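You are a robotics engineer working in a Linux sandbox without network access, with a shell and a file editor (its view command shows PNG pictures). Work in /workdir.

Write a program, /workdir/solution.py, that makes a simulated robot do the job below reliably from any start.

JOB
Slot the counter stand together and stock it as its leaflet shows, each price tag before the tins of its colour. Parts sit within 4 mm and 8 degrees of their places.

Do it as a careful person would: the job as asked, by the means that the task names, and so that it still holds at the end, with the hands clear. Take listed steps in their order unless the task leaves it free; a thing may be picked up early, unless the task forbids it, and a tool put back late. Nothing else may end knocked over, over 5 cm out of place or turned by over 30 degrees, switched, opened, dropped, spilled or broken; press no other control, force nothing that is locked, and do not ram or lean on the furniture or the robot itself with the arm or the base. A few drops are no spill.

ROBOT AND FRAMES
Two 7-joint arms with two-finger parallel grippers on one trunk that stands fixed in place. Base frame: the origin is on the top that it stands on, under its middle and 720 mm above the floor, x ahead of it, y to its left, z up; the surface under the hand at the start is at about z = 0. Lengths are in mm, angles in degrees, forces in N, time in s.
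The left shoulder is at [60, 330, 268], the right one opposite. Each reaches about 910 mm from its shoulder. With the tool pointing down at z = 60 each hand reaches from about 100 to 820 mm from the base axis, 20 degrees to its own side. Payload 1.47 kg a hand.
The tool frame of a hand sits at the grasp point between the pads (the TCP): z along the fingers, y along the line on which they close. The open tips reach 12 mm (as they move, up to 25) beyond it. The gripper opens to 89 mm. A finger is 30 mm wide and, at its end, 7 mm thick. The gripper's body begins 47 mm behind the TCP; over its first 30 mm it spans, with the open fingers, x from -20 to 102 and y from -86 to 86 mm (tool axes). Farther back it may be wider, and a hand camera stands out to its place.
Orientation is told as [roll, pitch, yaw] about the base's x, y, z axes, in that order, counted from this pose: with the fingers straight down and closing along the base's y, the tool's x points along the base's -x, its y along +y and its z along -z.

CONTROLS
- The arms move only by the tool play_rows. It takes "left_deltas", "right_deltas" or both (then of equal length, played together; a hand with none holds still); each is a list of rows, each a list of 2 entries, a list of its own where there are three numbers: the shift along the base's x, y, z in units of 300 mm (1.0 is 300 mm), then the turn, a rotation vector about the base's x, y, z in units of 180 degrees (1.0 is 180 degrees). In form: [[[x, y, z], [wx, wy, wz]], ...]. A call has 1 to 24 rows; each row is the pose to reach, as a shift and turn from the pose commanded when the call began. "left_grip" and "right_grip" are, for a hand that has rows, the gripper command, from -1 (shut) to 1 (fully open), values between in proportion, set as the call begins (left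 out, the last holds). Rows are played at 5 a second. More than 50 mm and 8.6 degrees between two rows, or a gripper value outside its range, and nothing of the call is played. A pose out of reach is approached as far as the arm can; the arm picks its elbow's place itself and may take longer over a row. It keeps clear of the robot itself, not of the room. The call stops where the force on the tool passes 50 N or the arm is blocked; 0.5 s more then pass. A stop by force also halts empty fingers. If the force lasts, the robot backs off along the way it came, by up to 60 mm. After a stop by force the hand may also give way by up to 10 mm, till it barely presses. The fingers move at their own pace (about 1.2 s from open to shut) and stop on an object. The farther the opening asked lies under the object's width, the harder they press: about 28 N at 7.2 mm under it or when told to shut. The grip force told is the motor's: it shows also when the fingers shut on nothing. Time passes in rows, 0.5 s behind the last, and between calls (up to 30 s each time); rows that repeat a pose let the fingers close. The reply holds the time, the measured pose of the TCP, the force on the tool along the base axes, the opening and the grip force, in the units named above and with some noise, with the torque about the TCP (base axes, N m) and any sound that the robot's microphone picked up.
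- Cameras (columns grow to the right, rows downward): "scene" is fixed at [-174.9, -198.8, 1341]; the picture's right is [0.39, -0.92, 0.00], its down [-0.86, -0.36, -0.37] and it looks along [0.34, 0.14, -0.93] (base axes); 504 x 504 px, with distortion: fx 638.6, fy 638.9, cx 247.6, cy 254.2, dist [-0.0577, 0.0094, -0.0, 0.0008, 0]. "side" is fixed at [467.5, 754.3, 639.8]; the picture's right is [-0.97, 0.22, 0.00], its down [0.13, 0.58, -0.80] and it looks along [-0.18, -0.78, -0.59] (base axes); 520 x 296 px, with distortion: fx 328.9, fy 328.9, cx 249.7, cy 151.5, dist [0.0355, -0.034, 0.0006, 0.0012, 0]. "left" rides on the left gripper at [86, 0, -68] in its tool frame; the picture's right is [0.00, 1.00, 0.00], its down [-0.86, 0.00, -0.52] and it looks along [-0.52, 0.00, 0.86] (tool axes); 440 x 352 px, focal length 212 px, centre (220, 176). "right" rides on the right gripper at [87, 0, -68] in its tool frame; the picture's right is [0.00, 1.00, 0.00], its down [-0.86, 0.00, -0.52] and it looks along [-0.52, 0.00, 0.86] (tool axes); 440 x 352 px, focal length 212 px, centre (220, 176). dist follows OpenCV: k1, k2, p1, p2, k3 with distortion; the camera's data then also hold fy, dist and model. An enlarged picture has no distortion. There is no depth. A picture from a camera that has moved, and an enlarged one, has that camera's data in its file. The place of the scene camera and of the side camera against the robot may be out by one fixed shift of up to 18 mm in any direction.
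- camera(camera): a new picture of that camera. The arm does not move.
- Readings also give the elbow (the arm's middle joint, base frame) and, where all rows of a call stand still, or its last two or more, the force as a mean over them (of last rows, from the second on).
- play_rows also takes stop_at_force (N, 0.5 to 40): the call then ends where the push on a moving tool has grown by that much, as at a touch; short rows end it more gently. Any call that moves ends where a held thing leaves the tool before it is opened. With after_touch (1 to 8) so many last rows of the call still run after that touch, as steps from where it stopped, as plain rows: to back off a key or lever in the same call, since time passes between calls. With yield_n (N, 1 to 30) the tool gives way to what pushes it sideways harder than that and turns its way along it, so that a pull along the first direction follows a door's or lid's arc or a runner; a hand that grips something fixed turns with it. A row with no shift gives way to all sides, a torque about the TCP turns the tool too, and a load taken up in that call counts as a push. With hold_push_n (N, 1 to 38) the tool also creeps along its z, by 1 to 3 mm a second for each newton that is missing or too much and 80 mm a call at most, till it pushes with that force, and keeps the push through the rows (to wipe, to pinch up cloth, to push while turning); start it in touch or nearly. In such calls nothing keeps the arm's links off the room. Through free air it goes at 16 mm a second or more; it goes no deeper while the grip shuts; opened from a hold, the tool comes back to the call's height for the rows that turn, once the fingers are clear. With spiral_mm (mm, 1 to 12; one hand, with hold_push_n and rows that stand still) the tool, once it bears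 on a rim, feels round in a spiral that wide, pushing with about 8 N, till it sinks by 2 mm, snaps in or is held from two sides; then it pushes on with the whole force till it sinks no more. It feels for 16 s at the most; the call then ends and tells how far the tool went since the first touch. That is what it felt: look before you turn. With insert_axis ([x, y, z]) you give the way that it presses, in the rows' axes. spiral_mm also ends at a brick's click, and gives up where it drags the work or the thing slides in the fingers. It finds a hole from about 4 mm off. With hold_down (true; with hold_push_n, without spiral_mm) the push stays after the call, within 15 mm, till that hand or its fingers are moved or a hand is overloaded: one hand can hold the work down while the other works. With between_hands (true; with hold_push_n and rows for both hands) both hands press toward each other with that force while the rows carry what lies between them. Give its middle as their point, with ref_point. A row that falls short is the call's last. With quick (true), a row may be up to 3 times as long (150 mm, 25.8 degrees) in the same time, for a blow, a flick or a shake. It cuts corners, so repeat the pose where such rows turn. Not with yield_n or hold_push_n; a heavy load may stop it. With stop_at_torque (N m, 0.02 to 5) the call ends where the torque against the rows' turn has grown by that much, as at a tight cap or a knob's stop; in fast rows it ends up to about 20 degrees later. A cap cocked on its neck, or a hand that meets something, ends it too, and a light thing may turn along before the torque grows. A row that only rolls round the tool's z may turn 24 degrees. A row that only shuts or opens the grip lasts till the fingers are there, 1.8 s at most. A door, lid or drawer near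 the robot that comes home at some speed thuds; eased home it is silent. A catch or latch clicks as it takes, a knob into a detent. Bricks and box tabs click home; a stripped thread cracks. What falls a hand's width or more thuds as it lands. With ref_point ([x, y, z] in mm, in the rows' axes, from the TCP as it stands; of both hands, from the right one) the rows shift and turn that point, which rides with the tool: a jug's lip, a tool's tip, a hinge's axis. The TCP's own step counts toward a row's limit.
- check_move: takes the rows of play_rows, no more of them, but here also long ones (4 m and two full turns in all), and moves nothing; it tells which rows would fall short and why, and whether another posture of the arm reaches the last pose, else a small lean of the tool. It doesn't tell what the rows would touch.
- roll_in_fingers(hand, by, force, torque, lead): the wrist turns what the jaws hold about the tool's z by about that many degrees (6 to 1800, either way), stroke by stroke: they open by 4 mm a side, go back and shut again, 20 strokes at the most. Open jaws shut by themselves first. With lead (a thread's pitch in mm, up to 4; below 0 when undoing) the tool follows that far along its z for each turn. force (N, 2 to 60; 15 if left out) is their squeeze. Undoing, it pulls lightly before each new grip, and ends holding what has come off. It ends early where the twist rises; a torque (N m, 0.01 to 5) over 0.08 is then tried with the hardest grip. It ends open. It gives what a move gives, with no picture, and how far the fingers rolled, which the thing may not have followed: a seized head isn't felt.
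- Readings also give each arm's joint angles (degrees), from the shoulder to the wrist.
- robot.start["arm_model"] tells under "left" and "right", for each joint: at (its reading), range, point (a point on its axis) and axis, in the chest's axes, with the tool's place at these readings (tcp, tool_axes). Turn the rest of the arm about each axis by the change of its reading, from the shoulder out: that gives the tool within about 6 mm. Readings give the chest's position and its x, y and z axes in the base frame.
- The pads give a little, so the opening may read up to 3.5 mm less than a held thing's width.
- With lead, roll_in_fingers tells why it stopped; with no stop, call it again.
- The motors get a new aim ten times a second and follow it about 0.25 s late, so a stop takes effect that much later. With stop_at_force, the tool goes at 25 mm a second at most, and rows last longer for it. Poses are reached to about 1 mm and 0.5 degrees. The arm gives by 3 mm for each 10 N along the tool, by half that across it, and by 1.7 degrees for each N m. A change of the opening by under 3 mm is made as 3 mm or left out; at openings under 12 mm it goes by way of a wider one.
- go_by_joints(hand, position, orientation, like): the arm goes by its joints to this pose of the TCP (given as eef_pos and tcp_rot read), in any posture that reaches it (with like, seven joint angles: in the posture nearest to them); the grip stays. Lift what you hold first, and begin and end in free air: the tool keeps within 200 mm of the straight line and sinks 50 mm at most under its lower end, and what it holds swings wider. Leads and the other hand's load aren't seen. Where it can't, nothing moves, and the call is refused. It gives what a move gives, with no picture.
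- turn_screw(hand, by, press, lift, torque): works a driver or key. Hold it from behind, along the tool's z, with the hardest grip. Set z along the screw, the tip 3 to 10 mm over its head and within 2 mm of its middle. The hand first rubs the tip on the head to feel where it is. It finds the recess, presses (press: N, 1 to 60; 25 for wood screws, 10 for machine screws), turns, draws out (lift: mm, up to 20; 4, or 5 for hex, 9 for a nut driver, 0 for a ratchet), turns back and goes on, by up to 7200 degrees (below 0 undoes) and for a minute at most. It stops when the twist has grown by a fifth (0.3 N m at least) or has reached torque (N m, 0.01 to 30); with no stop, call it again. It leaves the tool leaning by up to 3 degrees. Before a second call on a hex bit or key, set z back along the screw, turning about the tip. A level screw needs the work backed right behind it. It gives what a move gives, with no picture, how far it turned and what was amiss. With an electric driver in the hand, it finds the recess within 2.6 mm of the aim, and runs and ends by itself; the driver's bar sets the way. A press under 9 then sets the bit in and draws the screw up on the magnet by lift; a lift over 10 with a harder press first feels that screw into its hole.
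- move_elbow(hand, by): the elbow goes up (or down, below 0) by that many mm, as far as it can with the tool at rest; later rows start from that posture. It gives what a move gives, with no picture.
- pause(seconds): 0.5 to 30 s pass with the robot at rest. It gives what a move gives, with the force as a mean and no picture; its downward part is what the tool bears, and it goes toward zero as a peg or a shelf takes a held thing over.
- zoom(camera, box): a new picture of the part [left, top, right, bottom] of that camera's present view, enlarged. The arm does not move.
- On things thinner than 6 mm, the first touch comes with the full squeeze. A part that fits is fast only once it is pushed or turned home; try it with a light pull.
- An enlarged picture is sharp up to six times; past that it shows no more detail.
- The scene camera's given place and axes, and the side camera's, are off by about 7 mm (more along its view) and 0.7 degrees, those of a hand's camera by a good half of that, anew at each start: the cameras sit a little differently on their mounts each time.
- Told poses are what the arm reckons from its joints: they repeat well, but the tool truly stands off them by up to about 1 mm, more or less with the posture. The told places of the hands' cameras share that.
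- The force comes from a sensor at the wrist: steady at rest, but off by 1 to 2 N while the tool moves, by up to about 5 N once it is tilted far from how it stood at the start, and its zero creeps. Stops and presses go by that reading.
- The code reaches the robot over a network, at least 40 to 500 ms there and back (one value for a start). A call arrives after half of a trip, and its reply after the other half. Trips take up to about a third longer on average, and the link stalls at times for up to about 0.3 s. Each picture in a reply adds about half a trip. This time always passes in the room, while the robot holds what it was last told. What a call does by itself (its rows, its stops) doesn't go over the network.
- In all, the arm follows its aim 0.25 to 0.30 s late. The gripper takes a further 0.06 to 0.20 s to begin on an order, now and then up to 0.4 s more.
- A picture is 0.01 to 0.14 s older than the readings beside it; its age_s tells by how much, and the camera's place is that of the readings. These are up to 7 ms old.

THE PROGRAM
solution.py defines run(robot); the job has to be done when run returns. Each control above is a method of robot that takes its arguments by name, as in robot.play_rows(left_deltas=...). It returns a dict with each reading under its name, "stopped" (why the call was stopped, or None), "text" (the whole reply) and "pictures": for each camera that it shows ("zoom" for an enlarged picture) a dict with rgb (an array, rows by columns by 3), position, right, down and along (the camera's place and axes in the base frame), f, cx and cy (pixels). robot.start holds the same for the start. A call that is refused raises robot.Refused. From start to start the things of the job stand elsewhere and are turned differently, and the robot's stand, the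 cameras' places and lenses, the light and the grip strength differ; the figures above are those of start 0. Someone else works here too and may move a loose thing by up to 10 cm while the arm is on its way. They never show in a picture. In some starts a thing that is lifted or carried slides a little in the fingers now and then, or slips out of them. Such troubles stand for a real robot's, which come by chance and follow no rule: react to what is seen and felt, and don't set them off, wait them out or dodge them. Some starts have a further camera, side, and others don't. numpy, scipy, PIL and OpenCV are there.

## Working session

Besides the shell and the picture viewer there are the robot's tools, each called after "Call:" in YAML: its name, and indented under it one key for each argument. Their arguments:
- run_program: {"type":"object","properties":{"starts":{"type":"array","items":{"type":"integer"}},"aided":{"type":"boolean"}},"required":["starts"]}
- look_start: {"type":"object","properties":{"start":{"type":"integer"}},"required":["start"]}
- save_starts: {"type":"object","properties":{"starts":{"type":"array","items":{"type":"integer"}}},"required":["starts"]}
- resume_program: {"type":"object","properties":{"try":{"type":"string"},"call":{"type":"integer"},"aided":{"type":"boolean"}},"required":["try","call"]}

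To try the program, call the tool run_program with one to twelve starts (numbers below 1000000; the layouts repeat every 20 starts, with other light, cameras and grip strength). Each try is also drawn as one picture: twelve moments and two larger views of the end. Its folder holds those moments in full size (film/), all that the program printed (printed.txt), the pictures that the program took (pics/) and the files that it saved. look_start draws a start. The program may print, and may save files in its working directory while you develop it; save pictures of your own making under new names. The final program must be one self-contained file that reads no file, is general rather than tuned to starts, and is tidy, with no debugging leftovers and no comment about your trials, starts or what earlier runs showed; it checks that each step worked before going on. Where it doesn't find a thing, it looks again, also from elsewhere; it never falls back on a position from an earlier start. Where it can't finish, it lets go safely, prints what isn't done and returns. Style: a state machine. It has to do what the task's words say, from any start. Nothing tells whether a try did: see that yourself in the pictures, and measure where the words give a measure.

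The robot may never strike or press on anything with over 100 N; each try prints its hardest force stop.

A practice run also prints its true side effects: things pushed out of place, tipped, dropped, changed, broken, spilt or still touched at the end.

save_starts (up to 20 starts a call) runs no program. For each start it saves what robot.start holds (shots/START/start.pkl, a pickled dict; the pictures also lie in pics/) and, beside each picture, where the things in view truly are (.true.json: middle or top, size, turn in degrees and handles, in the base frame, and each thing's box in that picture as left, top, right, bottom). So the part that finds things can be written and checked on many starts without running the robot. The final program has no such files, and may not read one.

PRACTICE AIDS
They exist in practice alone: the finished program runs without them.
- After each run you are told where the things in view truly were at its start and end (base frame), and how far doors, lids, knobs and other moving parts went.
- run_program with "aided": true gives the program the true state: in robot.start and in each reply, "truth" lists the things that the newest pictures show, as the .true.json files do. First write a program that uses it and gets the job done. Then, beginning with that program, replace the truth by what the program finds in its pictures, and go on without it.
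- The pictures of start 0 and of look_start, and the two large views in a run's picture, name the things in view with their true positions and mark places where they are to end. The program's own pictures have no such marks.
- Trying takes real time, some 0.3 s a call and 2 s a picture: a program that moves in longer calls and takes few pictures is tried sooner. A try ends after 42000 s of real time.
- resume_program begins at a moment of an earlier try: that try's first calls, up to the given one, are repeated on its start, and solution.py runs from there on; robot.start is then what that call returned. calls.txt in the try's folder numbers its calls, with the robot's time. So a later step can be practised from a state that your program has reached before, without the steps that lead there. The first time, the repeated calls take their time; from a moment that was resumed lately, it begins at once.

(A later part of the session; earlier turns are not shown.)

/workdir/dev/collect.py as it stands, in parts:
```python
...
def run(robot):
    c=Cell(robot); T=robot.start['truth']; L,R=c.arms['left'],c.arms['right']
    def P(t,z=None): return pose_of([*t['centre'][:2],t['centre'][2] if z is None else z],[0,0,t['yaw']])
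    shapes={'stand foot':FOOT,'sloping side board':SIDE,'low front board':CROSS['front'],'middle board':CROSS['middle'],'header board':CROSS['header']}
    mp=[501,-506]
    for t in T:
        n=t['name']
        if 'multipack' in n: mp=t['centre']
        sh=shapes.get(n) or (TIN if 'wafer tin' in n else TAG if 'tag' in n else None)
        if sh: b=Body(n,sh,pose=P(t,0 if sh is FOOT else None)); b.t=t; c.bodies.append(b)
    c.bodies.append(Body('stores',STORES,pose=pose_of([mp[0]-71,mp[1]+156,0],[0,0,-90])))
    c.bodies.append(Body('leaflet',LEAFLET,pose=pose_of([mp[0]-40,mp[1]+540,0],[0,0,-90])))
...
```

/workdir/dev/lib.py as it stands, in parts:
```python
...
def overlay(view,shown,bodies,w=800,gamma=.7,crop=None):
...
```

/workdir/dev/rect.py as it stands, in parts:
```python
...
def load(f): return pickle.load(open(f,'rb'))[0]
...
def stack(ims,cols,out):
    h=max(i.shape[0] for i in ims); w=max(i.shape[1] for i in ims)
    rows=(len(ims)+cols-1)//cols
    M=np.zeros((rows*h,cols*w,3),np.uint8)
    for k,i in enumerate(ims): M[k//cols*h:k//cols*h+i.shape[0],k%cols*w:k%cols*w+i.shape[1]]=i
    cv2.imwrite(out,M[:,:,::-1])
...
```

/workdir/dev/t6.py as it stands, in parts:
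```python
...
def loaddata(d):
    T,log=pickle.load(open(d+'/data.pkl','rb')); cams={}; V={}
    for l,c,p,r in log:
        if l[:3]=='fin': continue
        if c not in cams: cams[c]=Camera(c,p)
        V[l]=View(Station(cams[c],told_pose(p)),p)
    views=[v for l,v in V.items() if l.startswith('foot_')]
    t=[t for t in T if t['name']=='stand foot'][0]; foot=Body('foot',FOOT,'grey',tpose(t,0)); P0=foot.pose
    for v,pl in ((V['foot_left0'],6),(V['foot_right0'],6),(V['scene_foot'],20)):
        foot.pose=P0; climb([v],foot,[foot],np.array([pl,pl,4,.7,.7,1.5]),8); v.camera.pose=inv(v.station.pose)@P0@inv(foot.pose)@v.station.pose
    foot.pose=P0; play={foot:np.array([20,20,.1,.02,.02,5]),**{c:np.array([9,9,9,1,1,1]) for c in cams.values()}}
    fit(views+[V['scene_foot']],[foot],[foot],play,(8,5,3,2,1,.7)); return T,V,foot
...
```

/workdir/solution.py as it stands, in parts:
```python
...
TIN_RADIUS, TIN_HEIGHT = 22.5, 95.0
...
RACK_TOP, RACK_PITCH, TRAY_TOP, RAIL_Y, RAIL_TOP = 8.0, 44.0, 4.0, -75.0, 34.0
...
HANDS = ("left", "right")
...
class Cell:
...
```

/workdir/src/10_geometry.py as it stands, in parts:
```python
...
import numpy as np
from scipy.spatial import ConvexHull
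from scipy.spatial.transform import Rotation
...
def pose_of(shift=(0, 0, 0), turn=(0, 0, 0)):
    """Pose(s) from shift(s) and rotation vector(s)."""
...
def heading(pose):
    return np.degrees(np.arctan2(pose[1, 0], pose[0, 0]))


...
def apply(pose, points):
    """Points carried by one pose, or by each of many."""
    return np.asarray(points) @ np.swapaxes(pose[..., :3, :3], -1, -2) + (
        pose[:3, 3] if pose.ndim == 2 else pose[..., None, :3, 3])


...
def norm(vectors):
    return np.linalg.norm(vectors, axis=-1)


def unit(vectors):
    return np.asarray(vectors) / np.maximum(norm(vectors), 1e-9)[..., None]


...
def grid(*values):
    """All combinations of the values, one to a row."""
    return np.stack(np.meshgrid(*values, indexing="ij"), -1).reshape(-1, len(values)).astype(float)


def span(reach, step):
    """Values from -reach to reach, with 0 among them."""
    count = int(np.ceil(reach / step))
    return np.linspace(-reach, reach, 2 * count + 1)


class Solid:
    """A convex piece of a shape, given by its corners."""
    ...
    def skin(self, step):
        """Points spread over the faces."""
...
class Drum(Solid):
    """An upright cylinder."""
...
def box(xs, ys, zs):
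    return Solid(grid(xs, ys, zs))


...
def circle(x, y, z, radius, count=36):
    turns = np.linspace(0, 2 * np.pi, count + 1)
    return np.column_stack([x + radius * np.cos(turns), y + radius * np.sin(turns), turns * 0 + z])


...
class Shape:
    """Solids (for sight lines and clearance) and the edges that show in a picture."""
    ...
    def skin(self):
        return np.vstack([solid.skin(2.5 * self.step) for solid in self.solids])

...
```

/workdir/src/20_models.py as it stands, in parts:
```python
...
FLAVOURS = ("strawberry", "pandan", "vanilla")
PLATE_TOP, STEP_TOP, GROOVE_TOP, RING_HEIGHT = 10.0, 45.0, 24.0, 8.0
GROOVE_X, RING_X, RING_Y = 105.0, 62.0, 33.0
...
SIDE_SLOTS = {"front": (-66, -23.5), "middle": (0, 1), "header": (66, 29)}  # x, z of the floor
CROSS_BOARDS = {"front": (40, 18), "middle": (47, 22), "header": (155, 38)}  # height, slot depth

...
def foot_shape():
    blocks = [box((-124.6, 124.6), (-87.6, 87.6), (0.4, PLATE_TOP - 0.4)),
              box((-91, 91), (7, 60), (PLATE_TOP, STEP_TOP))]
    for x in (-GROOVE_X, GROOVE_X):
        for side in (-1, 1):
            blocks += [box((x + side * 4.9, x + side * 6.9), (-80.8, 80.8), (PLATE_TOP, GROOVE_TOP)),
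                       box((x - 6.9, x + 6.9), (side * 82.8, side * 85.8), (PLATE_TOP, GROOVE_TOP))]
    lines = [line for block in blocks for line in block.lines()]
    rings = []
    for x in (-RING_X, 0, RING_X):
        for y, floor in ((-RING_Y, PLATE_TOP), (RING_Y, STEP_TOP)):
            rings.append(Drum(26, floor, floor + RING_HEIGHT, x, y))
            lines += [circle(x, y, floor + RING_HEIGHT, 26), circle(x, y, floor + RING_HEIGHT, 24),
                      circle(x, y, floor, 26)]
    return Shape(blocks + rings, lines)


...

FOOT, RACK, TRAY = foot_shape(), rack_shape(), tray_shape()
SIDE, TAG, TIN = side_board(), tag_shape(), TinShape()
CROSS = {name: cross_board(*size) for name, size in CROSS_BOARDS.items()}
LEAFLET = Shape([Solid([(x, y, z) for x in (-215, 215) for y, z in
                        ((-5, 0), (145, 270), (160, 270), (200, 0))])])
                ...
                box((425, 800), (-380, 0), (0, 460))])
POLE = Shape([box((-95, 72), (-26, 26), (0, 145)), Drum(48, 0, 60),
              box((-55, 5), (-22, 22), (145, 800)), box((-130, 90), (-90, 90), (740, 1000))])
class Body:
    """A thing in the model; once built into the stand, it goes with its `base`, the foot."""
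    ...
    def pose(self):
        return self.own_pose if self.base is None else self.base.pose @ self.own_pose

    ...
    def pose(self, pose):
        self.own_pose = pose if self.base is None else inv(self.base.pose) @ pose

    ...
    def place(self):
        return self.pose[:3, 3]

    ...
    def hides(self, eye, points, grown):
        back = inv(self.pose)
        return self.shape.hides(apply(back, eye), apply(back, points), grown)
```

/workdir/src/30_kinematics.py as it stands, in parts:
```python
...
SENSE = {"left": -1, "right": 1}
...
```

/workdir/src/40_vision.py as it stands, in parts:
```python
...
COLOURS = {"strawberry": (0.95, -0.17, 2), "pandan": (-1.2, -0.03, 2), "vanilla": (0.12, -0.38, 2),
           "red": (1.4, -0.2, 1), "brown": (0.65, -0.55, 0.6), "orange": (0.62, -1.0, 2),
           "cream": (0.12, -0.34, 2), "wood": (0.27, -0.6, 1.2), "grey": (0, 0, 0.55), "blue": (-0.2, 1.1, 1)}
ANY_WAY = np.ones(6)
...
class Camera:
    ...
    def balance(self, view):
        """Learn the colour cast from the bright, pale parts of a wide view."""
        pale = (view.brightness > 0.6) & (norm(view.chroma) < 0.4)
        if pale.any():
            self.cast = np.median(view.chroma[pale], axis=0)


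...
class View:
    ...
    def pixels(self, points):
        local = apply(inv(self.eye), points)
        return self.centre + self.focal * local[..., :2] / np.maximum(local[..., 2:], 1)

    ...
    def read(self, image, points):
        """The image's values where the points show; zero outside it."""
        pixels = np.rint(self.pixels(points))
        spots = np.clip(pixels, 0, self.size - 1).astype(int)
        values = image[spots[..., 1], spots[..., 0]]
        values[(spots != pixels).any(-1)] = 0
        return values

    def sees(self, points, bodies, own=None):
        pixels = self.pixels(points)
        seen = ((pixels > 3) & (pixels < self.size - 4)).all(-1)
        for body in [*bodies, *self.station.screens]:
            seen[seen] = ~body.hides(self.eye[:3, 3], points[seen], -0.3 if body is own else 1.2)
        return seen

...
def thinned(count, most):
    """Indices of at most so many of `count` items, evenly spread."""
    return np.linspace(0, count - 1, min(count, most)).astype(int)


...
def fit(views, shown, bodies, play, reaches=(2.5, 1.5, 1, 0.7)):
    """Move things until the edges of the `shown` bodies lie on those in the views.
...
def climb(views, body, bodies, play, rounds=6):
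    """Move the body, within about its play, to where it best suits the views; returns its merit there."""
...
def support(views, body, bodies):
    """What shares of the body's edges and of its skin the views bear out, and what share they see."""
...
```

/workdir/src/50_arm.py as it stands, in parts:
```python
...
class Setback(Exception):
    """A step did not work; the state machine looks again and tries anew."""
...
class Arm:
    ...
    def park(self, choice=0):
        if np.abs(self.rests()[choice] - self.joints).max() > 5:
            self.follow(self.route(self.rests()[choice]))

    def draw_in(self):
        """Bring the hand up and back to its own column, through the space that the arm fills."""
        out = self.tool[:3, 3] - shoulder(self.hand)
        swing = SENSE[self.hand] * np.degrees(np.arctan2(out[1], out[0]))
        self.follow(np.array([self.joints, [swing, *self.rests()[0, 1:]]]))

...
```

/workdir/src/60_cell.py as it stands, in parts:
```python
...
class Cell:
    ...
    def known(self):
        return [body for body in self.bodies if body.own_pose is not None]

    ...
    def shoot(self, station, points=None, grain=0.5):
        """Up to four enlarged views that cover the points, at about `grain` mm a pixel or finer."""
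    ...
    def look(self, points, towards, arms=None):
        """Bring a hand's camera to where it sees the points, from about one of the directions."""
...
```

View /workdir/my/m.png

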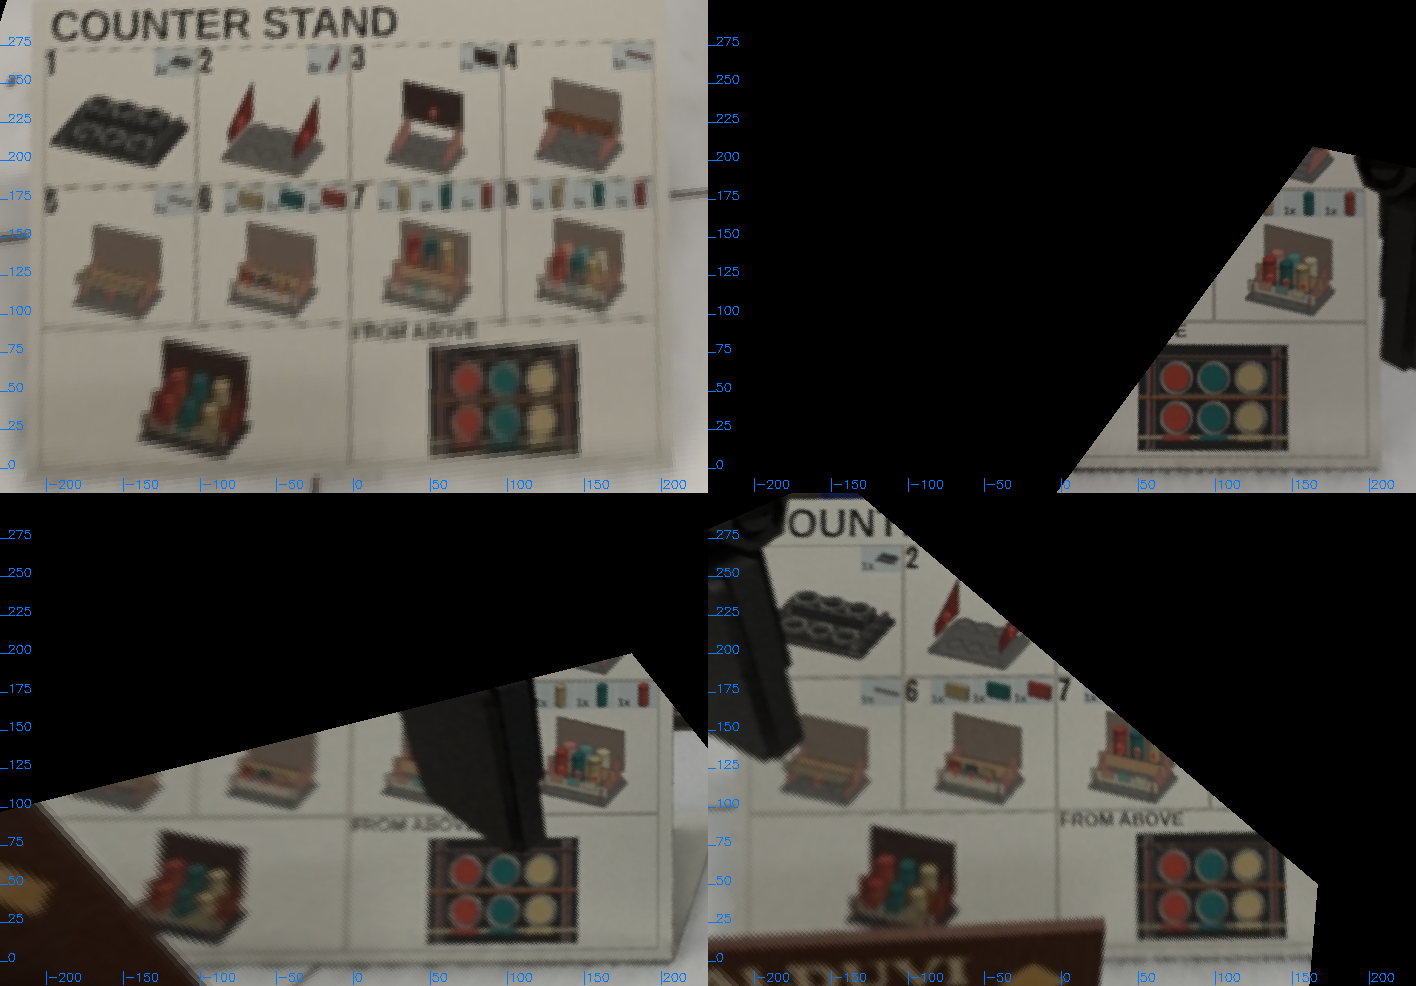

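```bash
cd /workdir && python3 - <<'EOF'
s=open('src/20_models.py').read()
a=s.index('LEAFLET = Shape('); b=s.index('POLE = Shape(')
s=s[:a]+'''LEAFLET, CRATES = leaflet_shape(), crates_shape()
CARTON = Shape([box((425, 800), (-380, 0), (0, 460))])  # it stands beside the crates, in their frame
'''+s[b:]
s=s.replace('''FOOT, RACK, TRAY =''','''def leaflet_shape():
    """A sloping sheet with ruled panels, from the middle of its lower edge."""
    lines = [apply(SHEET, [(-210, y, 0), (210, y, 0)]) for y in (94, 182, 270, 304)]
    lines += [apply(SHEET, [(x, 94, 0), (x, 270, 0)]) for x in (-200, -100, 0, 100, 200)]
    lines += [apply(PLAN_VIEW, PLAN_SCALE * grid((-125, 125), (-88, 88), [0])[[0, 1, 3, 2, 0]])]
    corners = np.vstack([apply(SHEET, grid((-210, 210), (0, 304), [0])), grid((-210, 210), [193], [0])])
    return Shape([Solid(corners)], lines, step=6)


def crates_shape():
    """Two stacked, tapered crates, from under the corner of their rims that is nearest to the stand."""
    solids = []
    for floor in (0, 240):
        solids += [Solid(np.vstack([grid((50, 550), (40, 360), [floor]), grid((22, 578), (20, 380), [floor + 225])])),
                   box((0, 600), (0, 400), (floor + 222, floor + 250))]
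    lines = [[(80, 40, 0), (520, 40, 0)], [(50, 70, 0), (50, 330, 0)]]
    for z in (236, 476):
        lines += [[(30, 0, z), (570, 0, z)], [(0, 30, z), (0, 370, z)]]
    return Shape(solids, lines, step=12)


FOOT, RACK, TRAY =''')
s=s.replace('''CROSS_BOARDS = {''','''SHEET = pose_of(2 * Z, 60 * X)
PLAN_VIEW, PLAN_SCALE = SHEET @ pose_of((100, 47, 0)), 0.392  # the leaflet's picture "from above"
CROSS_BOARDS = {''')
s=s.replace('''            rings.append(Drum(26, floor, floor + RING_HEIGHT, x, y))
            lines += [circle(x, y, floor + RING_HEIGHT, 26), circle(x, y, floor + RING_HEIGHT, 24),
                      circle(x, y, floor, 26)]''','''            rings.append(Drum(26.7, floor, floor + RING_HEIGHT, x, y))
            lines += [circle(x, y, floor + RING_HEIGHT, 26.7), circle(x, y, floor + RING_HEIGHT, 25.3),
                      circle(x, y, floor, 26.7)]''')
open('src/20_models.py','w').write(s)
s=open('src/40_vision.py').read()
s+='''def open_pixels(view, body, bodies, height):
    """1 for each pixel where the body could show at that height, and not be taken for a like one."""
    others = [other for other in bodies if other is not body]
    alike = [other for other in others if other.colour and body.colour
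             and norm(np.subtract(COLOURS[other.colour], COLOURS[body.colour])[:2]) < 0.5
             and (other.colour == "grey") == (body.colour == "grey")]
    columns, rows = (np.arange(1.5, size, 4) for size in view.size)
    eye, rays = view.eye[:3, 3], view.rays(grid(rows, columns)[:, ::-1]) @ view.eye[:3, :3].T
    rays *= (height - eye[2]) / np.minimum(rays[:, 2:], -0.1)
    free = view.sees(eye + rays, others)
    for other in alike:
        free &= ~other.hides(eye, eye + 2 * rays, 2)
    return cv2.resize(np.float32(free).reshape(len(rows), -1), tuple(view.size), interpolation=cv2.INTER_NEAREST)


def search(views, body, bodies, places, turns, play, tries=4):
    """Put the body where it best suits the views, from among the places and turns; returns its merit."""
    marks = body.shape.skin[thinned(len(body.shape.skin), 40)]
    masks = [open_pixels(view, body, bodies, places[:, 2].mean() + 2) for view in views]
    maps = [np.dstack([mask * view.likeness(body.colour), mask]) for view, mask in zip(views, masks)]

    def coloured(points):
        hits, counts = sum(view.read(image, points).mean(-2) for view, image in zip(views, maps)).T
        return hits / (counts + 0.5)

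    cloud = np.random.default_rng(0).permutation(apply(turns, marks).reshape(-1, 3))[:24]
    places = places[np.argsort(-coloured(places[:, None] + 0.8 * cloud))[:12000 // len(turns)]]
    poses = (pose_of(places)[:, None] @ turns).reshape(-1, 4, 4)
    spots = apply(poses, marks)
    scores, results = coloured(spots), []
    for _ in range(tries):
        body.pose = poses[scores.argmax()]
        scores[norm(spots - spots[scores.argmax()]).mean(-1) < 2 * max(play[:3])] = -1
        results.append((climb(views, body, [*{*bodies, body}], play), body.pose))
    merit, body.pose = max(results, key=lambda result: result[0])
    return merit


def read_plan_view(views, leaflet, bodies, poses):
    """Put the leaflet where its picture from above shows best; returns the flavours' order and a score."""
    def spots(xs, ys):
        return apply(poses @ PLAN_VIEW, PLAN_SCALE * grid(xs, ys, [0]))

    discs, dark = spots((-RING_X, 0, RING_X), (-RING_Y, RING_Y)), spots((-93, -31, 31, 93), (-78, -48, 18, 48, 80))
    tints, darkness, weight = 0, 0, 0.3
    for view in views:
        seen = view.read(open_pixels(view, leaflet, bodies, 45), discs).min(-1)
        likeness = np.dstack([cv2.blur(view.likeness(flavour), (3, 3)) for flavour in FLAVOURS])
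        tints = tints + seen[:, None, None] * view.read(likeness, discs)
        darkness = darkness + seen * (view.read(view.brightness, dark) < 0.5).mean(-1)
        weight = weight + seen
    columns = (tints / weight[:, None, None]).reshape(-1, 3, 2, 3).min(2)
    orders = list(itertools.permutations(range(3)))
    scores = np.array([(columns[:, range(3), order].prod(-1) * darkness / weight) ** 0.25 for order in orders])
    order, best = np.unravel_index(scores.argmax(), scores.shape)
    leaflet.pose = poses[best]
    return [FLAVOURS[index] for index in orders[order]], scores.max()


'''
open('src/40_vision.py','w').write(s)
EOF
cat > src/80_layout.py <<'EOF'
# ------------------------------------------------------------------ layout

def yaws(*values):
    return pose_of(turn=np.outer(np.concatenate(values), Z))


def around(place, reach, height):
    """Points that fill a box on the table round a place."""
    return grid(span(reach, reach), span(reach, reach), (2, height)) + place * [1, 1, 0]


def edge_points(body, most=60):
    return apply(body.pose, body.shape.dots[thinned(len(body.shape.dots), most)])


class Layout:
    """The things of the job, and the ways to find them."""

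    AREA = np.array([[110, -560], [560, 560]])
    SURE = 0.55  # the merit from which a thing counts as found
    STATION_PLAY = np.array([0.6, 0.6, 0.6, 0.08, 0.08, 0.08])

    def __init__(self, cell):
        self.cell = cell
        self.foot, self.leaflet = Body("stand foot", FOOT, "grey"), Body("leaflet", LEAFLET)
        self.rack, self.tray = Body("board rack", RACK, "wood"), Body("tray", TRAY, "grey")
        self.crates, self.carton = Body("crates", CRATES, "blue"), Body("carton", CARTON)
        self.boards = [Body("header board", CROSS["header"], "brown"),
                       Body("side board", SIDE, "red"), Body("side board", SIDE, "red"),
                       Body("middle board", CROSS["middle"], "orange"), Body("front board", CROSS["front"], "cream")]
        self.tins = [Body(f"{flavour} tin", TIN, flavour) for flavour in FLAVOURS * 2]
        self.tags = [Body(f"{flavour} tag", TAG, flavour) for flavour in FLAVOURS]
        self.parts = self.boards + self.tins + self.tags
        cell.bodies += [self.foot, self.leaflet, self.rack, self.tray, self.crates, self.carton, *self.parts]
        cell.unseen = [Body("unseen", Shape([solid]), pose=np.eye(4)) for solid in (
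            box((90, 900), (-900, 900), (0, 170)), box((390, 900), (-900, 900), (0, 280)),
            box((380, 900), (-900, -120), (0, 490)), box((40, 900), (-900, -600), (0, 450)))]
        self.overview, self.flavours = [], None

    def places(self, step, heights=(0,), near=None, reach=0):
        """Places all over the work area, or round one place."""
        low, high = self.AREA if near is None else near[:2] + [[-reach], [reach]]
        return grid(np.arange(low[0], high[0], step), np.arange(low[1], high[1], step), heights)

    def find(self, views, body, places, turns, play, tries=4, sure=SURE):
        """Search for a body; it is left out of the model if it isn't found."""
        body.base = None
        found = search(views, body, self.cell.known(), places, turns, play, tries) > sure
        if not found:
            body.pose = None
        return found

    def fixed_views(self, points):
        return self.cell.shoot(self.cell.station("scene"), points)

    def wider_looks(self):
        """The views of the whole work area, again and again, each time with one more from elsewhere."""
        yield self.overview
        for y, side in ((0, 0.5), (-280, 0.3), (280, -0.3), (0, -0.5), (-280, -0.2), (280, 0.2)):
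            points = around(np.array([330, y, 0]), 170, 60)
            self.overview += self.cell.shoot(self.cell.look(points, [(-0.3, side, 1)]))
            yield self.overview

    def find_anywhere(self, body, headings):
        if not any(self.find(views, body, self.places(10), yaws(headings), np.array([9, 9, 0, 0, 0, 5]), 6)
                   for views in self.wider_looks()):
            raise Setback(f"the {body.name} is not to be seen")

    # first survey

    def find_foot(self):
        self.overview = self.fixed_views(grid(*self.AREA.T, [0]))
        self.find_anywhere(self.foot, np.arange(0, 360, 7.5))

    def align(self, station):
        """Take a camera's first look at the foot, and correct its place to agree with the model."""
        views, placed = self.cell.shoot(station, around(self.foot.place, 170, 40), 2), self.foot.pose
        if not self.find(views, self.foot, self.places(6, near=self.foot.place, reach=90),
                         yaws(heading(placed) + span(6, 3), heading(placed) + 180 + span(6, 3)),
                         np.array([6, 6, 5, 0.6, 0.6, 3])):
            raise Setback("the stand's foot is lost from sight")
        station.camera.balance(views[0])
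        seen, self.foot.pose = self.foot.pose, pose_of(self.foot.place * [1, 1, 0], heading(self.foot.pose) * Z)
        return seen

    def calibrate(self):
        """Look at the foot from several sides, to learn where it is and how each camera sits."""
        cell, foot, views = self.cell, self.foot, []
        play = {foot: np.array([20, 20, 0.2, 0.02, 0.02, 5])}
        for arm in cell.arms.values():
            for towards in ((0, -0.7, 1), (-0.55, 0, 1), (0, 0.7, 1))[::SENSE[arm.hand]]:
                station = cell.look(edge_points(foot), [towards], [arm])
                self.overview += cell.shoot(station)
                views += self.align(station, not views)
                play[station.camera] = np.array([9, 9, 9, 1, 1, 1])
                fit(views, [foot], [foot], play, (6, 4, 2.5, 1.5, 1))
            arm.park()
        fit(views, [foot], [foot], {**play, **{view.station: self.STATION_PLAY for view in views}})


EOF
```

```text
(no output)
```

```bash
cd /workdir && python3 - <<'EOF'
s=open('src/80_layout.py').read()
a=s.index('    def fixed_views(self')
s=s[:a]+'''    def wider_looks(self):
        """The wide views of the work area, again and again, each time with one more from elsewhere."""
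        yield self.overview
        for y, side in ((0, 0.5), (-280, 0.3), (280, -0.3), (0, -0.5), (-280, -0.2), (280, 0.2)):
            station = self.cell.look(around(np.array([330, y, 0]), 170, 60), [(-0.3, side, 1)])
            self.overview += self.cell.shoot(station)
            yield self.overview

    def from_two_sides(self, points, towards, grain=0.5):
        """Views of the points from about one of the directions, and from the far side of that."""
        first = self.cell.look(points, towards)
        views = self.cell.shoot(first, points, grain)
        back = 0.6 * unit((points.mean(0) - first.pose[:3, 3]) * [1, 1, 0]) + Z
        return views + self.cell.shoot(self.cell.look(points, apply(yaws([-60, 0, 60]), [back])[:, 0]), points, grain)

    # the foot and the cameras

    def find_anywhere(self, body, headings):
        if not any(self.find(views, body, self.places(10), yaws(headings), np.array([9, 9, 0, 0, 0, 5]), 6, 0.45)
                   for views in self.wider_looks()):
            raise Setback(f"the {body.name} is not to be seen")

    def take_overview(self):
        self.overview = self.cell.shoot(self.cell.station("scene"), grid(*self.AREA.T, [0]))

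    def sight_foot(self, station):
        """Close views of the foot, and where its corners show in the first of them."""
        foot, wide = self.foot, self.cell.shoot(station, around(self.foot.place, 260, 40), 3)
        station.camera.balance(wide[0])
        if not self.find(wide, foot, self.places(7, near=foot.place, reach=100),
                         yaws(heading(foot.pose) + span(6, 6), heading(foot.pose) + 180 + span(6, 6)),
                         np.array([6, 6, 6, 0.6, 0.6, 3]), 6, 0.45):
            raise Setback("the stand's foot is lost from sight")
        views = self.cell.shoot(station, foot.corners)
        fit(views, [foot], [foot], {foot: np.array([9, 9, 9, 1, 1, 2])}, (4, 2.5, 1.5, 1))
        corners = views[0].pixels(foot.corners)
        foot.pose = pose_of(foot.place * [1, 1, 0], heading(foot.pose) * Z)
        return views, corners

    def calibrate(self):
        """Look at the foot from several sides, to learn where it is and how each camera sits."""
        cell, foot, sightings = self.cell, self.foot, []
        for arm in cell.arms.values():
            for towards in ((0, 0.7, 1), (-0.55, 0, 1), (0, -0.7, 1))[::SENSE[arm.hand]]:
                station = cell.look(edge_points(foot), [towards], [arm])
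                sightings.append(self.sight_foot(station))
                self.overview += cell.shoot(station)
            arm.park()
        placed = foot.pose
        try:
            sightings.append(self.sight_foot(cell.station("scene")))
        except Setback:
            self.overview = [view for view in self.overview if view.camera.name in HANDS]
        foot.pose = placed
        views = [view for some, _ in sightings for view in some]
        play = {foot: np.array([20, 20, 0.2, 0.02, 0.02, 5]),
                **{view.camera: np.array([9, 9, 9, 0.8, 0.8, 0.8]) for view in views}}
        starts = [thing.pose for thing in play]

        def misses(state):
            for (thing, scale), start, step in zip(play.items(), starts, state.reshape(-1, 6)):
                thing.pose = start @ pose_of(*(scale * step).reshape(2, 3))
            return np.concatenate([state, *((some[0].pixels(foot.corners) - corners).ravel() / 20
                                            for some, corners in sightings)])

        misses(least_squares(misses, np.zeros(6 * len(play))).x)
        fit(views, [foot], [foot], {**play, **{view.station: self.STATION_PLAY for view in views}})

    # the surroundings

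    def read_leaflet(self):
        """Find the leaflet and read from it the flavours' order, left to right."""
        cell, leaflet = self.cell, self.leaflet
        places = grid(np.arange(380, 620, 7), np.arange(-200, 460, 7), [0])
        poses = (pose_of(places)[:, None] @ yaws(span(16, 8) - 90)).reshape(-1, 4, 4)
        for views in self.wider_looks():
            if read_plan_view(views, leaflet, cell.known(), poses)[1] > 0.3:
                points = apply(leaflet.pose @ SHEET, grid((-100, 210), (0, 200), [1]))
                close = cell.shoot(cell.look(points, [(leaflet.pose @ SHEET)[:3, 2] + Z]), points, 1.2)
                steps = grid(span(24, 3), span(24, 3), [0], [0], [0], span(12, 4))
                near = leaflet.pose @ pose_of(steps[:, :3], steps[:, 3:])
                self.flavours, score = read_plan_view(close, leaflet, cell.known(), near)
                if score > 0.5:
                    climb(close + views, leaflet, cell.known(), np.array([8, 14, 0, 0, 0, 7]))
                    return
            leaflet.pose = None
        raise Setback("the leaflet is not to be read")

    def find_crates(self):
        """Place the crates as near to the stand as their colour in the views allows."""
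        poses = pose_of(grid(np.arange(320, 560, 6), np.arange(-520, -40, 6), [0]), -90 * Z)
        marks = apply(poses, CRATES.dots[norm(CRATES.dots[:, :2]) < 300][::3] + 6)
        hits = counts = 0
        for view in self.overview:
            blue = cv2.morphologyEx(np.float32(view.likeness("blue") > 0.3), cv2.MORPH_CLOSE, np.ones((15, 15)))
            mask = open_pixels(view, self.crates, self.cell.known(), 0)
            hits, counts = hits + view.read(blue * mask, marks).mean(-1), counts + view.read(mask, marks).mean(-1)
        self.crates.pose = poses[np.argmax(hits - 0.85 * counts - 0.0003 * (poses[:, 0, 3] - poses[:, 1, 3]))]
        self.carton.pose = self.crates.pose

    def find_surroundings(self):
        self.read_leaflet()
        self.find_crates()
        self.find_anywhere(self.rack, np.arange(-180, 0, 7.5))
        self.find_anywhere(self.tray, np.arange(0, 360, 7.5))
        del self.cell.unseen[1:]

    # the parts

    def find_in_rack(self, views, board):
        rows = apply(self.rack.pose, grid([0], span(2, 1) * RACK_PITCH, [RACK_TOP + board.shape.high[2]]))
        turns = yaws(heading(self.rack.pose) + np.array([0, 180] if board.shape is SIDE else [0]))
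        return self.find(views, board, rows, turns, np.array([12, 2.5, 0.5, 2, 0.3, 0.7]), 5 * len(turns), 0.45)

    def find_standing_tin(self, views, tin):
        return self.find(views, tin, self.places(6, [TIN_HEIGHT / 2 + 2]), yaws([heading(self.tray.pose)]),
                         np.array([5, 5, 2, 0.5, 0.5, 0]))

    def find_tag(self, views, tag, near, reach):
        turns = (yaws(np.arange(0, 180, 15))[:, None] @ pose_of(turn=np.outer((0, 45, 90, -45), X))).reshape(-1, 4, 4)
        return self.find(views, tag, self.places(5, (6, 15, 25), near, reach), turns, np.array([4, 4, 4, 20, 8, 10]), 8)

    def find_boards(self):
        views = self.from_two_sides(apply(self.rack.pose, grid((-130, 130), (-100, 100), (8, 130))),
                                    [(-0.15, 0.45, 1), (-0.15, -0.45, 1)])
        climb(views, self.rack, self.cell.known(), np.array([6, 6, 0, 0, 0, 2]))
        for board in self.boards:
            self.find_in_rack(views, board)

    def find_goods(self):
        views = self.from_two_sides(apply(self.tray.pose, grid((-170, 140), (-125, 110), (12, 60))),
                                    [(0, 0.4, 1), (0, -0.4, 1)])
        for tin in self.tins:
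            self.find_standing_tin(views, tin)
        self.find(views, self.tray, self.tray.place[None], yaws(heading(self.tray.pose) + np.arange(0, 360, 90)),
                  np.array([9, 9, 0, 0, 0, 4]), 4, 0)
        for tag in self.tags:
            self.find_tag(views, tag, self.tray.place, 230)


'''
open('src/80_layout.py','w').write(s)
s=open('src/10_geometry.py').read()
s=s.replace('from scipy.spatial import ConvexHull','from scipy.optimize import least_squares\nfrom scipy.spatial import ConvexHull')
open('src/10_geometry.py','w').write(s)
s=open('src/40_vision.py').read()
s=s.replace('"blue": (-0.2, 1.1, 1)}','"blue": (-0.2, 1.1, 1),\n           "paper": (0.02, -0.1, 2)}')
open('src/40_vision.py','w').write(s)
s=open('src/80_layout.py').read()
s=s.replace('Body("leaflet", LEAFLET)','Body("leaflet", LEAFLET, "paper")')
open('src/80_layout.py','w').write(s)
EOF
cat > dev/hook.py <<'EOF'

# ---- development hook
import pickle as _pk, time as _tm, traceback as _tb
_LOG=[]
def note(*a):
    _LOG.append(' '.join(np.array2string(np.asarray(x),precision=1,suppress_small=True,max_line_width=300) if isinstance(x,np.ndarray) else (f'{x:.2f}' if isinstance(x,float) else str(x)) for x in a))
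    if _ECHO: print(_LOG[-1])
_ECHO=False
def _six(p): return np.r_[p[:3,3],Rotation.from_matrix(p[:3,:3]).as_euler('xyz',degrees=True)]
def _pack(r):
    r=dict(r); r['pictures']={k:{**p,'rgb':cv2.imencode('.png',np.asarray(p['rgb']))[1]} for k,p in (r.get('pictures') or {}).items()}; return r
class _Rec:
    def __init__(s,robot): s._r=robot; s.start=robot.start; s.Refused=robot.Refused; s.calls=[('start',{},_pack(robot.start))]
    def __getattr__(s,name):
        def f(**kw):
            try: r=getattr(s._r,name)(**kw)
            except s.Refused as e: s.calls.append((name,kw,str(e))); note('#',len(s.calls)-1,name,'REFUSED',e); raise
            s.calls.append((name,kw,_pack(r)))
            h=kw.get('hand') or ('left' if 'left_deltas' in kw else 'right' if 'right_deltas' in kw else None)
            if h and name!='check_move':
                j=np.array(r[h+'_joint angles'])
                note('#',len(s.calls)-1,name[:4],h[0],'t',r['time_s'],np.array(r[h+'_eef_pos']),np.array(r[h+'_tcp_rot']),'F',np.array(r[h+'_ft_force']),'gap',r[h+'_finger_gap'],j.round().astype(int),('OFF %d'%np.abs(j-kw['like']).max() if 'like' in kw and np.abs(j-kw['like']).max()>4 else ''),r['stopped'] or '',*[l for l in r['text'].split('\n') if 'sound' in l or 'heard' in l])
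            return r
        return f
_search=search
def search(views,body,*a,**k):
    t=_tm.process_time(); m=_search(views,body,*a,**k); note('search',body.name,len(views),'merit',float(m),_six(body.pose),np.array(support(views,body,[*{*a[0],body}]))*100,'cpu',_tm.process_time()-t); return m
_rpv=read_plan_view
def read_plan_view(v,l,*a):
    r=_rpv(v,l,*a); note('plan view',r[0],float(r[1]),_six(l.pose)); return r
_run=run
def run(robot):
    rec=_Rec(robot)
    try: _run(rec)
    except Exception: note(_tb.format_exc()); print(_tb.format_exc()[-700:])
    finally:
        open('log.txt','w').write('\n'.join(_LOG)+'\n'); _pk.dump(rec.calls,open('calls.pkl','wb'))
EOF
cat > dev/survey.py <<'EOF'
def run(robot):
    global LAY
    cell=Cell(robot); LAY=lay=Layout(cell)
    for arm in cell.arms.values(): arm.draw_in()
    for arm in cell.arms.values(): arm.park()
    lay.take_overview(); lay.find_anywhere(lay.foot,np.arange(0,360,7.5))
    lay.calibrate(); note('foot',_six(lay.foot.pose),*[(n,_six(c.pose).round(1)) for n,c in cell.cameras.items()])
    lay.find_surroundings(); note('crates',_six(lay.crates.pose),'leaflet',_six(lay.leaflet.pose))
    lay.find_boards(); lay.find_goods()
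EOF
cat > dev/build.sh <<'EOF'
#!/bin/bash
cd /workdir; cat src/*.py "$@" > solution.py; python3 -c "import ast;ast.parse(open('solution.py').read())"; wc -l solution.py
EOF
chmod +x dev/build.sh
cat > dev/replay.py <<'EOF'
# usage: replay.py runs/dir [extra.py ...]; replays the recorded replies through the current source
exec(open('/workdir/dev/lib.py').read())
def unpack(r):
    r=dict(r); r['pictures']={k:{**p,'rgb':cv2.imdecode(p['rgb'],-1)} for k,p in r['pictures'].items()}; return r
class End(BaseException): pass
class Fake:
    class Refused(Exception): pass
    def __init__(s,d,stop=None): s.calls=pickle.load(open(d+'/calls.pkl','rb'))[:stop]; s.start=unpack(s.calls[0][2]); s.i=0
    def __getattr__(s,name):
        def f(**kw):
            s.i+=1
            if s.i>=len(s.calls): raise End('end of record')
            n,k,r=s.calls[s.i]
            if n!=name: raise End(f'call {s.i}: {name} but recorded {n}')
            if isinstance(r,str): raise s.Refused(r)
            return unpack(r)
        return f
EOF
dev/build.sh dev/survey.py dev/hook.py
```

```text
1501 solution.py
```

Call:
run_program:
  starts: [31]

```text
start 31: the program ran to its end; ended at 163 s after 90 calls; force stops 0; side effects: none; picture: runs/009_start31/film.png
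truly, at the start (base frame, mm): stand foot middle [322.0, 2.0, 27.0], turned 92.0 degrees; sloping side board middle [267.0, 329.0, 65.0], turned -93.0 degrees; sloping side board middle [310.0, 326.0, 65.0], turned -93.0 degrees; low front board middle [179.0, 334.0, 28.0], turned -93.0 degrees; middle board middle [223.0, 331.0, 32.0], turned -93.0 degrees; header board middle [354.0, 324.0, 86.0], turned -93.0 degrees; strawberry price tag middle [165.0, -358.0, 26.0], turned -89.0 degrees; strawberry wafer tin middle [230.0, -281.0, 52.0], turned -89.0 degrees; strawberry wafer tin middle [307.0, -355.0, 52.0], turned -89.0 degrees; pandan price tag middle [146.0, -138.0, 10.0], turned -128.0 degrees; pandan wafer tin middle [232.0, -357.0, 52.0], turned -89.0 degrees; pandan wafer tin middle [303.0, -203.0, 52.0], turned -89.0 degrees; vanilla price tag middle [163.0, -282.0, 26.0], turned -89.0 degrees; vanilla wafer tin middle [228.0, -205.0, 52.0], turned -89.0 degrees; vanilla wafer tin middle [305.0, -279.0, 52.0], turned -89.0 degrees; strawberry wafer multipack middle [454.0, -404.0, 257.0], turned 86.0 degrees
truly, at the end (base frame, mm): stand foot middle [322.0, 2.0, 27.0], turned 92.0 degrees; sloping side board middle [267.0, 329.0, 65.0], turned -93.0 degrees; sloping side board middle [310.0, 326.0, 65.0], turned -93.0 degrees; low front board middle [179.0, 334.0, 28.0], turned -93.0 degrees; middle board middle [223.0, 331.0, 32.0], turned -93.0 degrees; header board middle [354.0, 324.0, 86.0], turned -93.0 degrees; strawberry price tag middle [165.0, -358.0, 26.0], turned -89.0 degrees; strawberry wafer tin middle [230.0, -281.0, 52.0], turned -89.0 degrees; strawberry wafer tin middle [307.0, -355.0, 52.0], turned -89.0 degrees; pandan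 price tag middle [146.0, -138.0, 10.0], turned -128.0 degrees; pandan wafer tin middle [232.0, -357.0, 52.0], turned -89.0 degrees; pandan wafer tin middle [303.0, -203.0, 52.0], turned -89.0 degrees; vanilla price tag middle [163.0, -282.0, 26.0], turned -89.0 degrees; vanilla wafer tin middle [228.0, -205.0, 52.0], turned -89.0 degrees; vanilla wafer tin middle [305.0, -279.0, 52.0], turned -89.0 degrees; strawberry wafer multipack middle [454.0, -404.0, 257.0], turned 86.0 degrees
)])
  File "solution.py", line 1149, in look
    arm.travel(joints)
    ~~~~~~~~~~^^^^^^^^
  File "solution.py", line 992, in travel
    self.other.make_way(np.vstack([needed, *map(self.stretch, way[:-1], way[1:])]))
    ~~~~~~~~~~~~~~~~~~~^^^^^^^^^^^^^^^^^^^^^^^^^^^^^^^^^^^^^^^^^^^^^^^^^^^^^^^^^^^^
  File "solution.py", line 1002, in make_way
    self.park(np.argmax(rooms))
    ~~~~~~~~~^^^^^^^^^^^^^^^^^^
  File "solution.py", line 1006, in park
    self.follow(self.route(self.rests()[choice]))
    ~~~~~~~~~~~^^^^^^^^^^^^^^^^^^^^^^^^^^^^^^^^^^
  File "solution.py", line 972, in follow
    raise Setback(f"the {self.hand} arm has no free way")
<run_path>.Setback: the left arm has no free way
```

```bash
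cd /workdir && wc -l src/*; cut -c1-200 runs/009_start31/log.txt | sed 's/ F \[[^]]*\] gap [0-9.]*//' | tr -s ' ' | head -80
```

```text
  217 src/10_geometry.py
  176 src/20_models.py
  123 src/30_kinematics.py
  289 src/40_vision.py
  244 src/50_arm.py
  104 src/60_cell.py
  110 src/70_grips.py
  192 src/80_layout.py
 1455 total
# 1 go_b l t 1.90 [191.4 233.5 503.4] [-0.1 -0.4 3.9] [ 37 -46 0 105 0 120 -139] 
# 2 go_b r t 3.60 [ 216.9 -283.2 504.2] [ 0.1 -0.3 -25.6] [ 18 -45 0 105 0 120 -137] 
# 3 go_b l t 5.20 [224.2 328.5 503.2] [ 0. -0.2 39.8] [ 3 -45 -1 105 -1 120 -138] 
# 4 go_b l t 6.80 [194.1 423.7 503.9] [-0.1 0.1 75.7] [ -36 -45 0 105 0 120 -140] 
# 5 go_b r t 8.70 [ 193.9 -423.7 504.2] [ -0.1 0. -77.8] [ -36 -45 0 105 0 120 -138] 
search stand foot 4 merit 0.00 [ 110. -560. 0. 0. 0. 0.] [0. 0. 0.] cpu 1.01
# 10 go_b l t 13.20 [298.3 159.2 307.5] [-30.9 14.4 13.8] [ 9 -44 0 146 35 79 -160] 
search stand foot 5 merit 0.56 [319.9 5.2 0. 0. 0. 91.9] [80.5 96.2 71.6] cpu 2.93
# 12 go_b r t 19.00 [ 342.6 -379.8 577.5] [ -0.1 -0.1 -52.4] [ -9 -15 -1 70 0 125 -137] 
# 13 go_b l t 20.70 [257. 152. 408.6] [ 0. 0. -22.2] [ 43 -38 -1 120 0 98 -160] 
# 14 go_b l t 23.60 [308.4 6.2 399.5] [ 1.3 -16.7 66. ] [ 59 -3 2 92 -13 102 -55] 
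# 15 go_b l t 26.50 [ 268.7 -166. 304.4] [-32.8 6.5 152. ] [ 81 31 -2 64 -24 106 50] 
search stand foot 1 merit 0.58 [322.1 -0.6 0.2 -0.3 -0.8 92. ] [81.8 98. 64.9] cpu 2.45
# 22 go_b l t 32.80 [271.2 -63. 321.5] [-16.2 -0.1 101.7] [ 69 -9 1 113 -17 74 -4] 
# 23 go_b l t 34.70 [233.9 48.3 247.2] [-24.7 5.1 54.1] [ 61 -49 0 162 -9 43 -58] 
search stand foot 1 merit 0.58 [318.6 2.9 1.1 -0.8 0.1 91.9] [79.6 99. 68.2] cpu 1.77
# 30 go_b l t 42.20 [276. 109.8 240.5] [ 26.3 -2.8 -135.5] [ 42 -57 2 167 7 44 85] 
search stand foot 1 merit 0.59 [324. 2.3 3.3 -0.2 0.4 91.8] [83.6 98.5 64.2] cpu 1.75
# 37 go_b l t 46.70 [326.9 295.8 377.4] [ 13.2 -1.6 -99.7] [ 3 -51 1 136 4 82 84] 
# 38 go_b l t 48.30 [193.8 424.3 503.3] [ 0.2 -0.3 -60.5] [-36 -45 0 105 0 120 84] 
# 39 go_b r t 50.80 [ 342.9 -379.4 627.9] [ 0. -0.1 -52. ] [ -9 0 -1 40 0 140 -138] 
# 40 go_b r t 53.30 [ 369.3 -155.6 556.5] [ -0.1 0. -86.2] [ 25 -6 3 66 0 120 -65] 
# 41 go_b r t 55.60 [202.7 33.5 454. ] [ 0.1 0. -120.8] [ 66 -12 2 92 0 100 9] 
# 42 go_b r t 56.90 [297.7 98.8 249. ] [ 16.7 -10. -118.2] [ 64 12 5 98 -16 82 10] OFF 4 
search stand foot 1 merit 0.55 [322.7 -2.2 0.3 -0.1 0.3 92.2] [83.9 91.7 64.4] cpu 1.88
# 49 go_b r t 62.80 [273. 28.3 273.1] [ 9.8 -4.3 -76.2] [ 61 -14 3 125 -10 66 -36] 
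# 50 go_b r t 64.60 [244.9 -38.5 255.7] [ 18.3 -1.5 -36.9] [ 59 -40 0 153 -4 50 -82] 
search stand foot 1 merit 0.54 [326.3 1.8 -1.5 -0.8 0.2 92.3] [80.6 92.1 68. ] cpu 1.87
# 57 go_b r t 70.30 [ 260.3 -154.2 269.7] [ 6.6 26.1 -95.6] [ 28 -66 0 164 19 63 -61] 
# 58 go_b r t 71.80 [ 256.4 -189.1 289.4] [ -26.2 41.4 -155.6] [ -2 -91 0 174 43 76 -40] 
search stand foot 1 merit 0.56 [321. -0.7 -2.2 -0.1 -0.4 92.4] [84.8 93.6 66.6] cpu 1.76
# 65 go_b r t 76.20 [ 244.5 -295.2 395.9] [ -8.7 22. -155.6] [-20 -68 0 140 22 98 -41] 
# 66 go_b r t 77.70 [ 194.2 -424.2 504. ] [ -0.2 0.2 -175.1] [-36 -45 0 105 0 120 -40] 
search stand foot 1 merit 0.00 [ 221.3 -100. 0. 0. 0. 86.2] [0. 0. 0.] cpu 0.34
foot [321.9 1.7 0.3 -0. 0. 92.4] ('scene', array([0., 0., 0., 0., 0., 0.])) ('right', array([-0.8, -3. , -0.9, -0. , -0.1, -0.1])) ('left', array([-6. , -0.8, 3.6, -0.1, 0.7, -0.3])) ('sid
plan view ['strawberry', 'pandan', 'vanilla'] 0.91 [471. 171. 0. 0. 0. -90.]
# 68 go_b r t 83.00 [ 276.3 -294. 459.4] [ 0. 0.3 -87.7] [ 8 -42 0 113 1 109 -84] 
# 69 go_b r t 84.80 [ 216.1 -115.3 408. ] [-0.1 -0.1 -0.5] [ 54 -38 0 120 0 98 -125] 
# 70 go_b r t 86.30 [320.8 0.5 420. ] [-0.2 -4.3 -0.7] [ 53 -11 0 97 -4 91 -126] 
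# 71 go_b r t 88.50 [422.7 116.3 367.8] [-0.1 -8.8 0. ] [ 53 16 2 75 -8 84 -125] 
plan view ['strawberry', 'pandan', 'vanilla'] 0.77 [480. 171. 0. 0. 0. -94.]
search board rack 7 merit 0.50 [216.7 303. 0. 0. 0. 179.4] [ 78.3 53.5 219.5] cpu 4.25
search tray 7 merit 0.33 [ 159.3 -261.3 0. 0. 0. -0.8] [ 42.5 48.8 182.6] cpu 5.06
# 73 go_b r t 104.00 [256.4 127.7 394.2] [ -1.4 -9.1 -56.4] [ 67 12 4 73 -7 101 -54] OFF 4 
search tray 8 merit 0.32 [ 163.5 -264.1 0. 0. 0. 1.9] [ 36. 48.9 233.3] cpu 5.98
# 75 go_b r t 113.40 [275.1 -97.1 439.1] [ 9.4 -2.8 -75.7] [ 51 -32 2 113 -7 93 -53] 
# 76 go_b r t 115.10 [ 232.7 -245.2 336.8] [ 18.3 6.3 -93.4] [ 34 -76 0 152 -6 86 -52] 
search tray 9 merit 0.32 [ 163.3 -263.9 0. 0. 0. 1.8] [ 36.1 48.6 275.8] cpu 6.44
# 78 go_b r t 125.60 [289.7 -59.8 405.5] [ 14.8 4.2 -44.3] [ 47 -35 0 123 4 76 -88] 
# 79 go_b r t 127.30 [294.2 188.2 338.2] [16.8 5. 1.4] [ 58 8 3 94 13 67 -124] 
search tray 10 merit 0.32 [ 163.3 -263.9 0. 0. 0. 1.8] [ 36.1 48.6 275.8] cpu 6.81
# 81 go_b r t 138.30 [ 257.9 -152.2 408.6] [ 0. -0.1 -14.3] [ 43 -38 0 120 0 98 -123] 
# 82 go_b r t 139.90 [ 280. -316.4 460.6] [ 0. 0. -52.7] [ 2 -41 1 112 0 109 -124] 
# 83 go_b r t 141.60 [ 194. -423.6 504.3] [ 0.1 0.2 -91.2] [ -36 -45 0 105 0 120 -124] 
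# 84 go_b l t 143.40 [279.7 316.4 459.7] [ 0. -0.2 -145. ] [ 3 -41 0 112 0 109 38] 
# 85 go_b l t 145.10 [256.7 151.8 408.1] [ -0.1 0.1 130.7] [ 42 -38 0 120 0 98 -7] 
# 86 go_b l t 147.40 [239.3 -86. 327.7] [-18. -3.9 93.5] [ 73 -6 3 109 -18 78 -7] 
search tray 11 merit 0.34 [ 163.1 -264. 0. 0. 0. 1.9] [ 37.4 49.6 292.1] cpu 9.36
# 88 go_b r t 161.00 [ 342.2 -379.8 577.2] [ 0.1 0. -65.8] [ -11 -15 1 70 0 125 -124] 
# 89 go_b l t 162.60 [ 232. -284.9 336.6] [-18.3 11.2 93.4] [ 78 22 2 76 -19 70 0] 
search tray 12 merit 0.34 [ 163.3 -264.1 0. 0. 0. 2. ] [ 33.6 52.1 329.5] cpu 8.20
Traceback (most recent call last):
 File "solution.py", line 1498, in run
 try: _run(rec)
 ~~~~^^^^^
 File "solution.py", line 1463, in run
 lay.find_surroundings(); note('crates',_six(lay.crates.pose),'leaflet',_six(lay.leaflet.pose))
 ~~~~~~~~~~~~~~~~~~~~~^^
 File "solution.py", line 1420, in find_surroundings
 self.find_anywhere(self.tray, np.arange(0, 360, 7.5))
 ~~~~~~~~~~~~~~~~~~^^^^^^^^^^^^^^^^^^^^^^^^^^^^^^^^^^^
 File "solution.py", line 1334, in find_anywhere
 if not any(self.find(views, body, self.places(10), yaws(headings), np.array([9, 9, 0, 0, 0, 5]), 6, 0.45)
 ~~~^^^^^^^^^^^^^^^^^^^^^^^^^^^^^^^^^^^^^^^^^^^^^^^^^^^^^^^^^^^^^^^^^^^^^^^^^^^^^^^^^^^^^^^^^^^^^^^
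 File "solution.py", line 1335, in <genexpr>
 for views in self.wider_looks()):
 ~~~~~~~~~~~~~~~~^^
 File "solution.py", line 1320, in wider_looks
```

```bash
cd /workdir && cat > dev/t7.py <<'EOF'
exec(open('/workdir/dev/replay.py').read()); exec(open('dev/survey.py').read())
def stop(s): raise End()
Layout.find_crates_=Layout.find_crates
def fc(s): s.find_crates_(); raise End()
Layout.find_crates=fc
try: run(Fake(sys.argv[1]))
except End as e: print(e)
lay=LAY; K=lay.cell.known(); print(six(lay.crates.pose),six(lay.leaflet.pose),[(n,c.cast) for n,c in lay.cell.cameras.items()])
ims=[]
for v in lay.overview[:7][1:]:
    ims.append(overlay(v,[lay.crates,lay.leaflet],K,400,1))
    ims.append(cv2.resize((255*np.dstack([v.likeness(c) for c in ('wood','grey','blue')])).astype(np.uint8),(400,320)))
stack(ims,4,'my/m.png')
EOF
python3 dev/t7.py runs/009_start31
```

```text
Traceback (most recent call last):
  File "/workdir/dev/t7.py", line 6, in <module>
    try: run(Fake(sys.argv[1]))
         ~~~^^^^^^^^^^^^^^^^^^^
  File "<string>", line 7, in run
NameError: name 'note' is not defined. Did you mean: 'None'?
```

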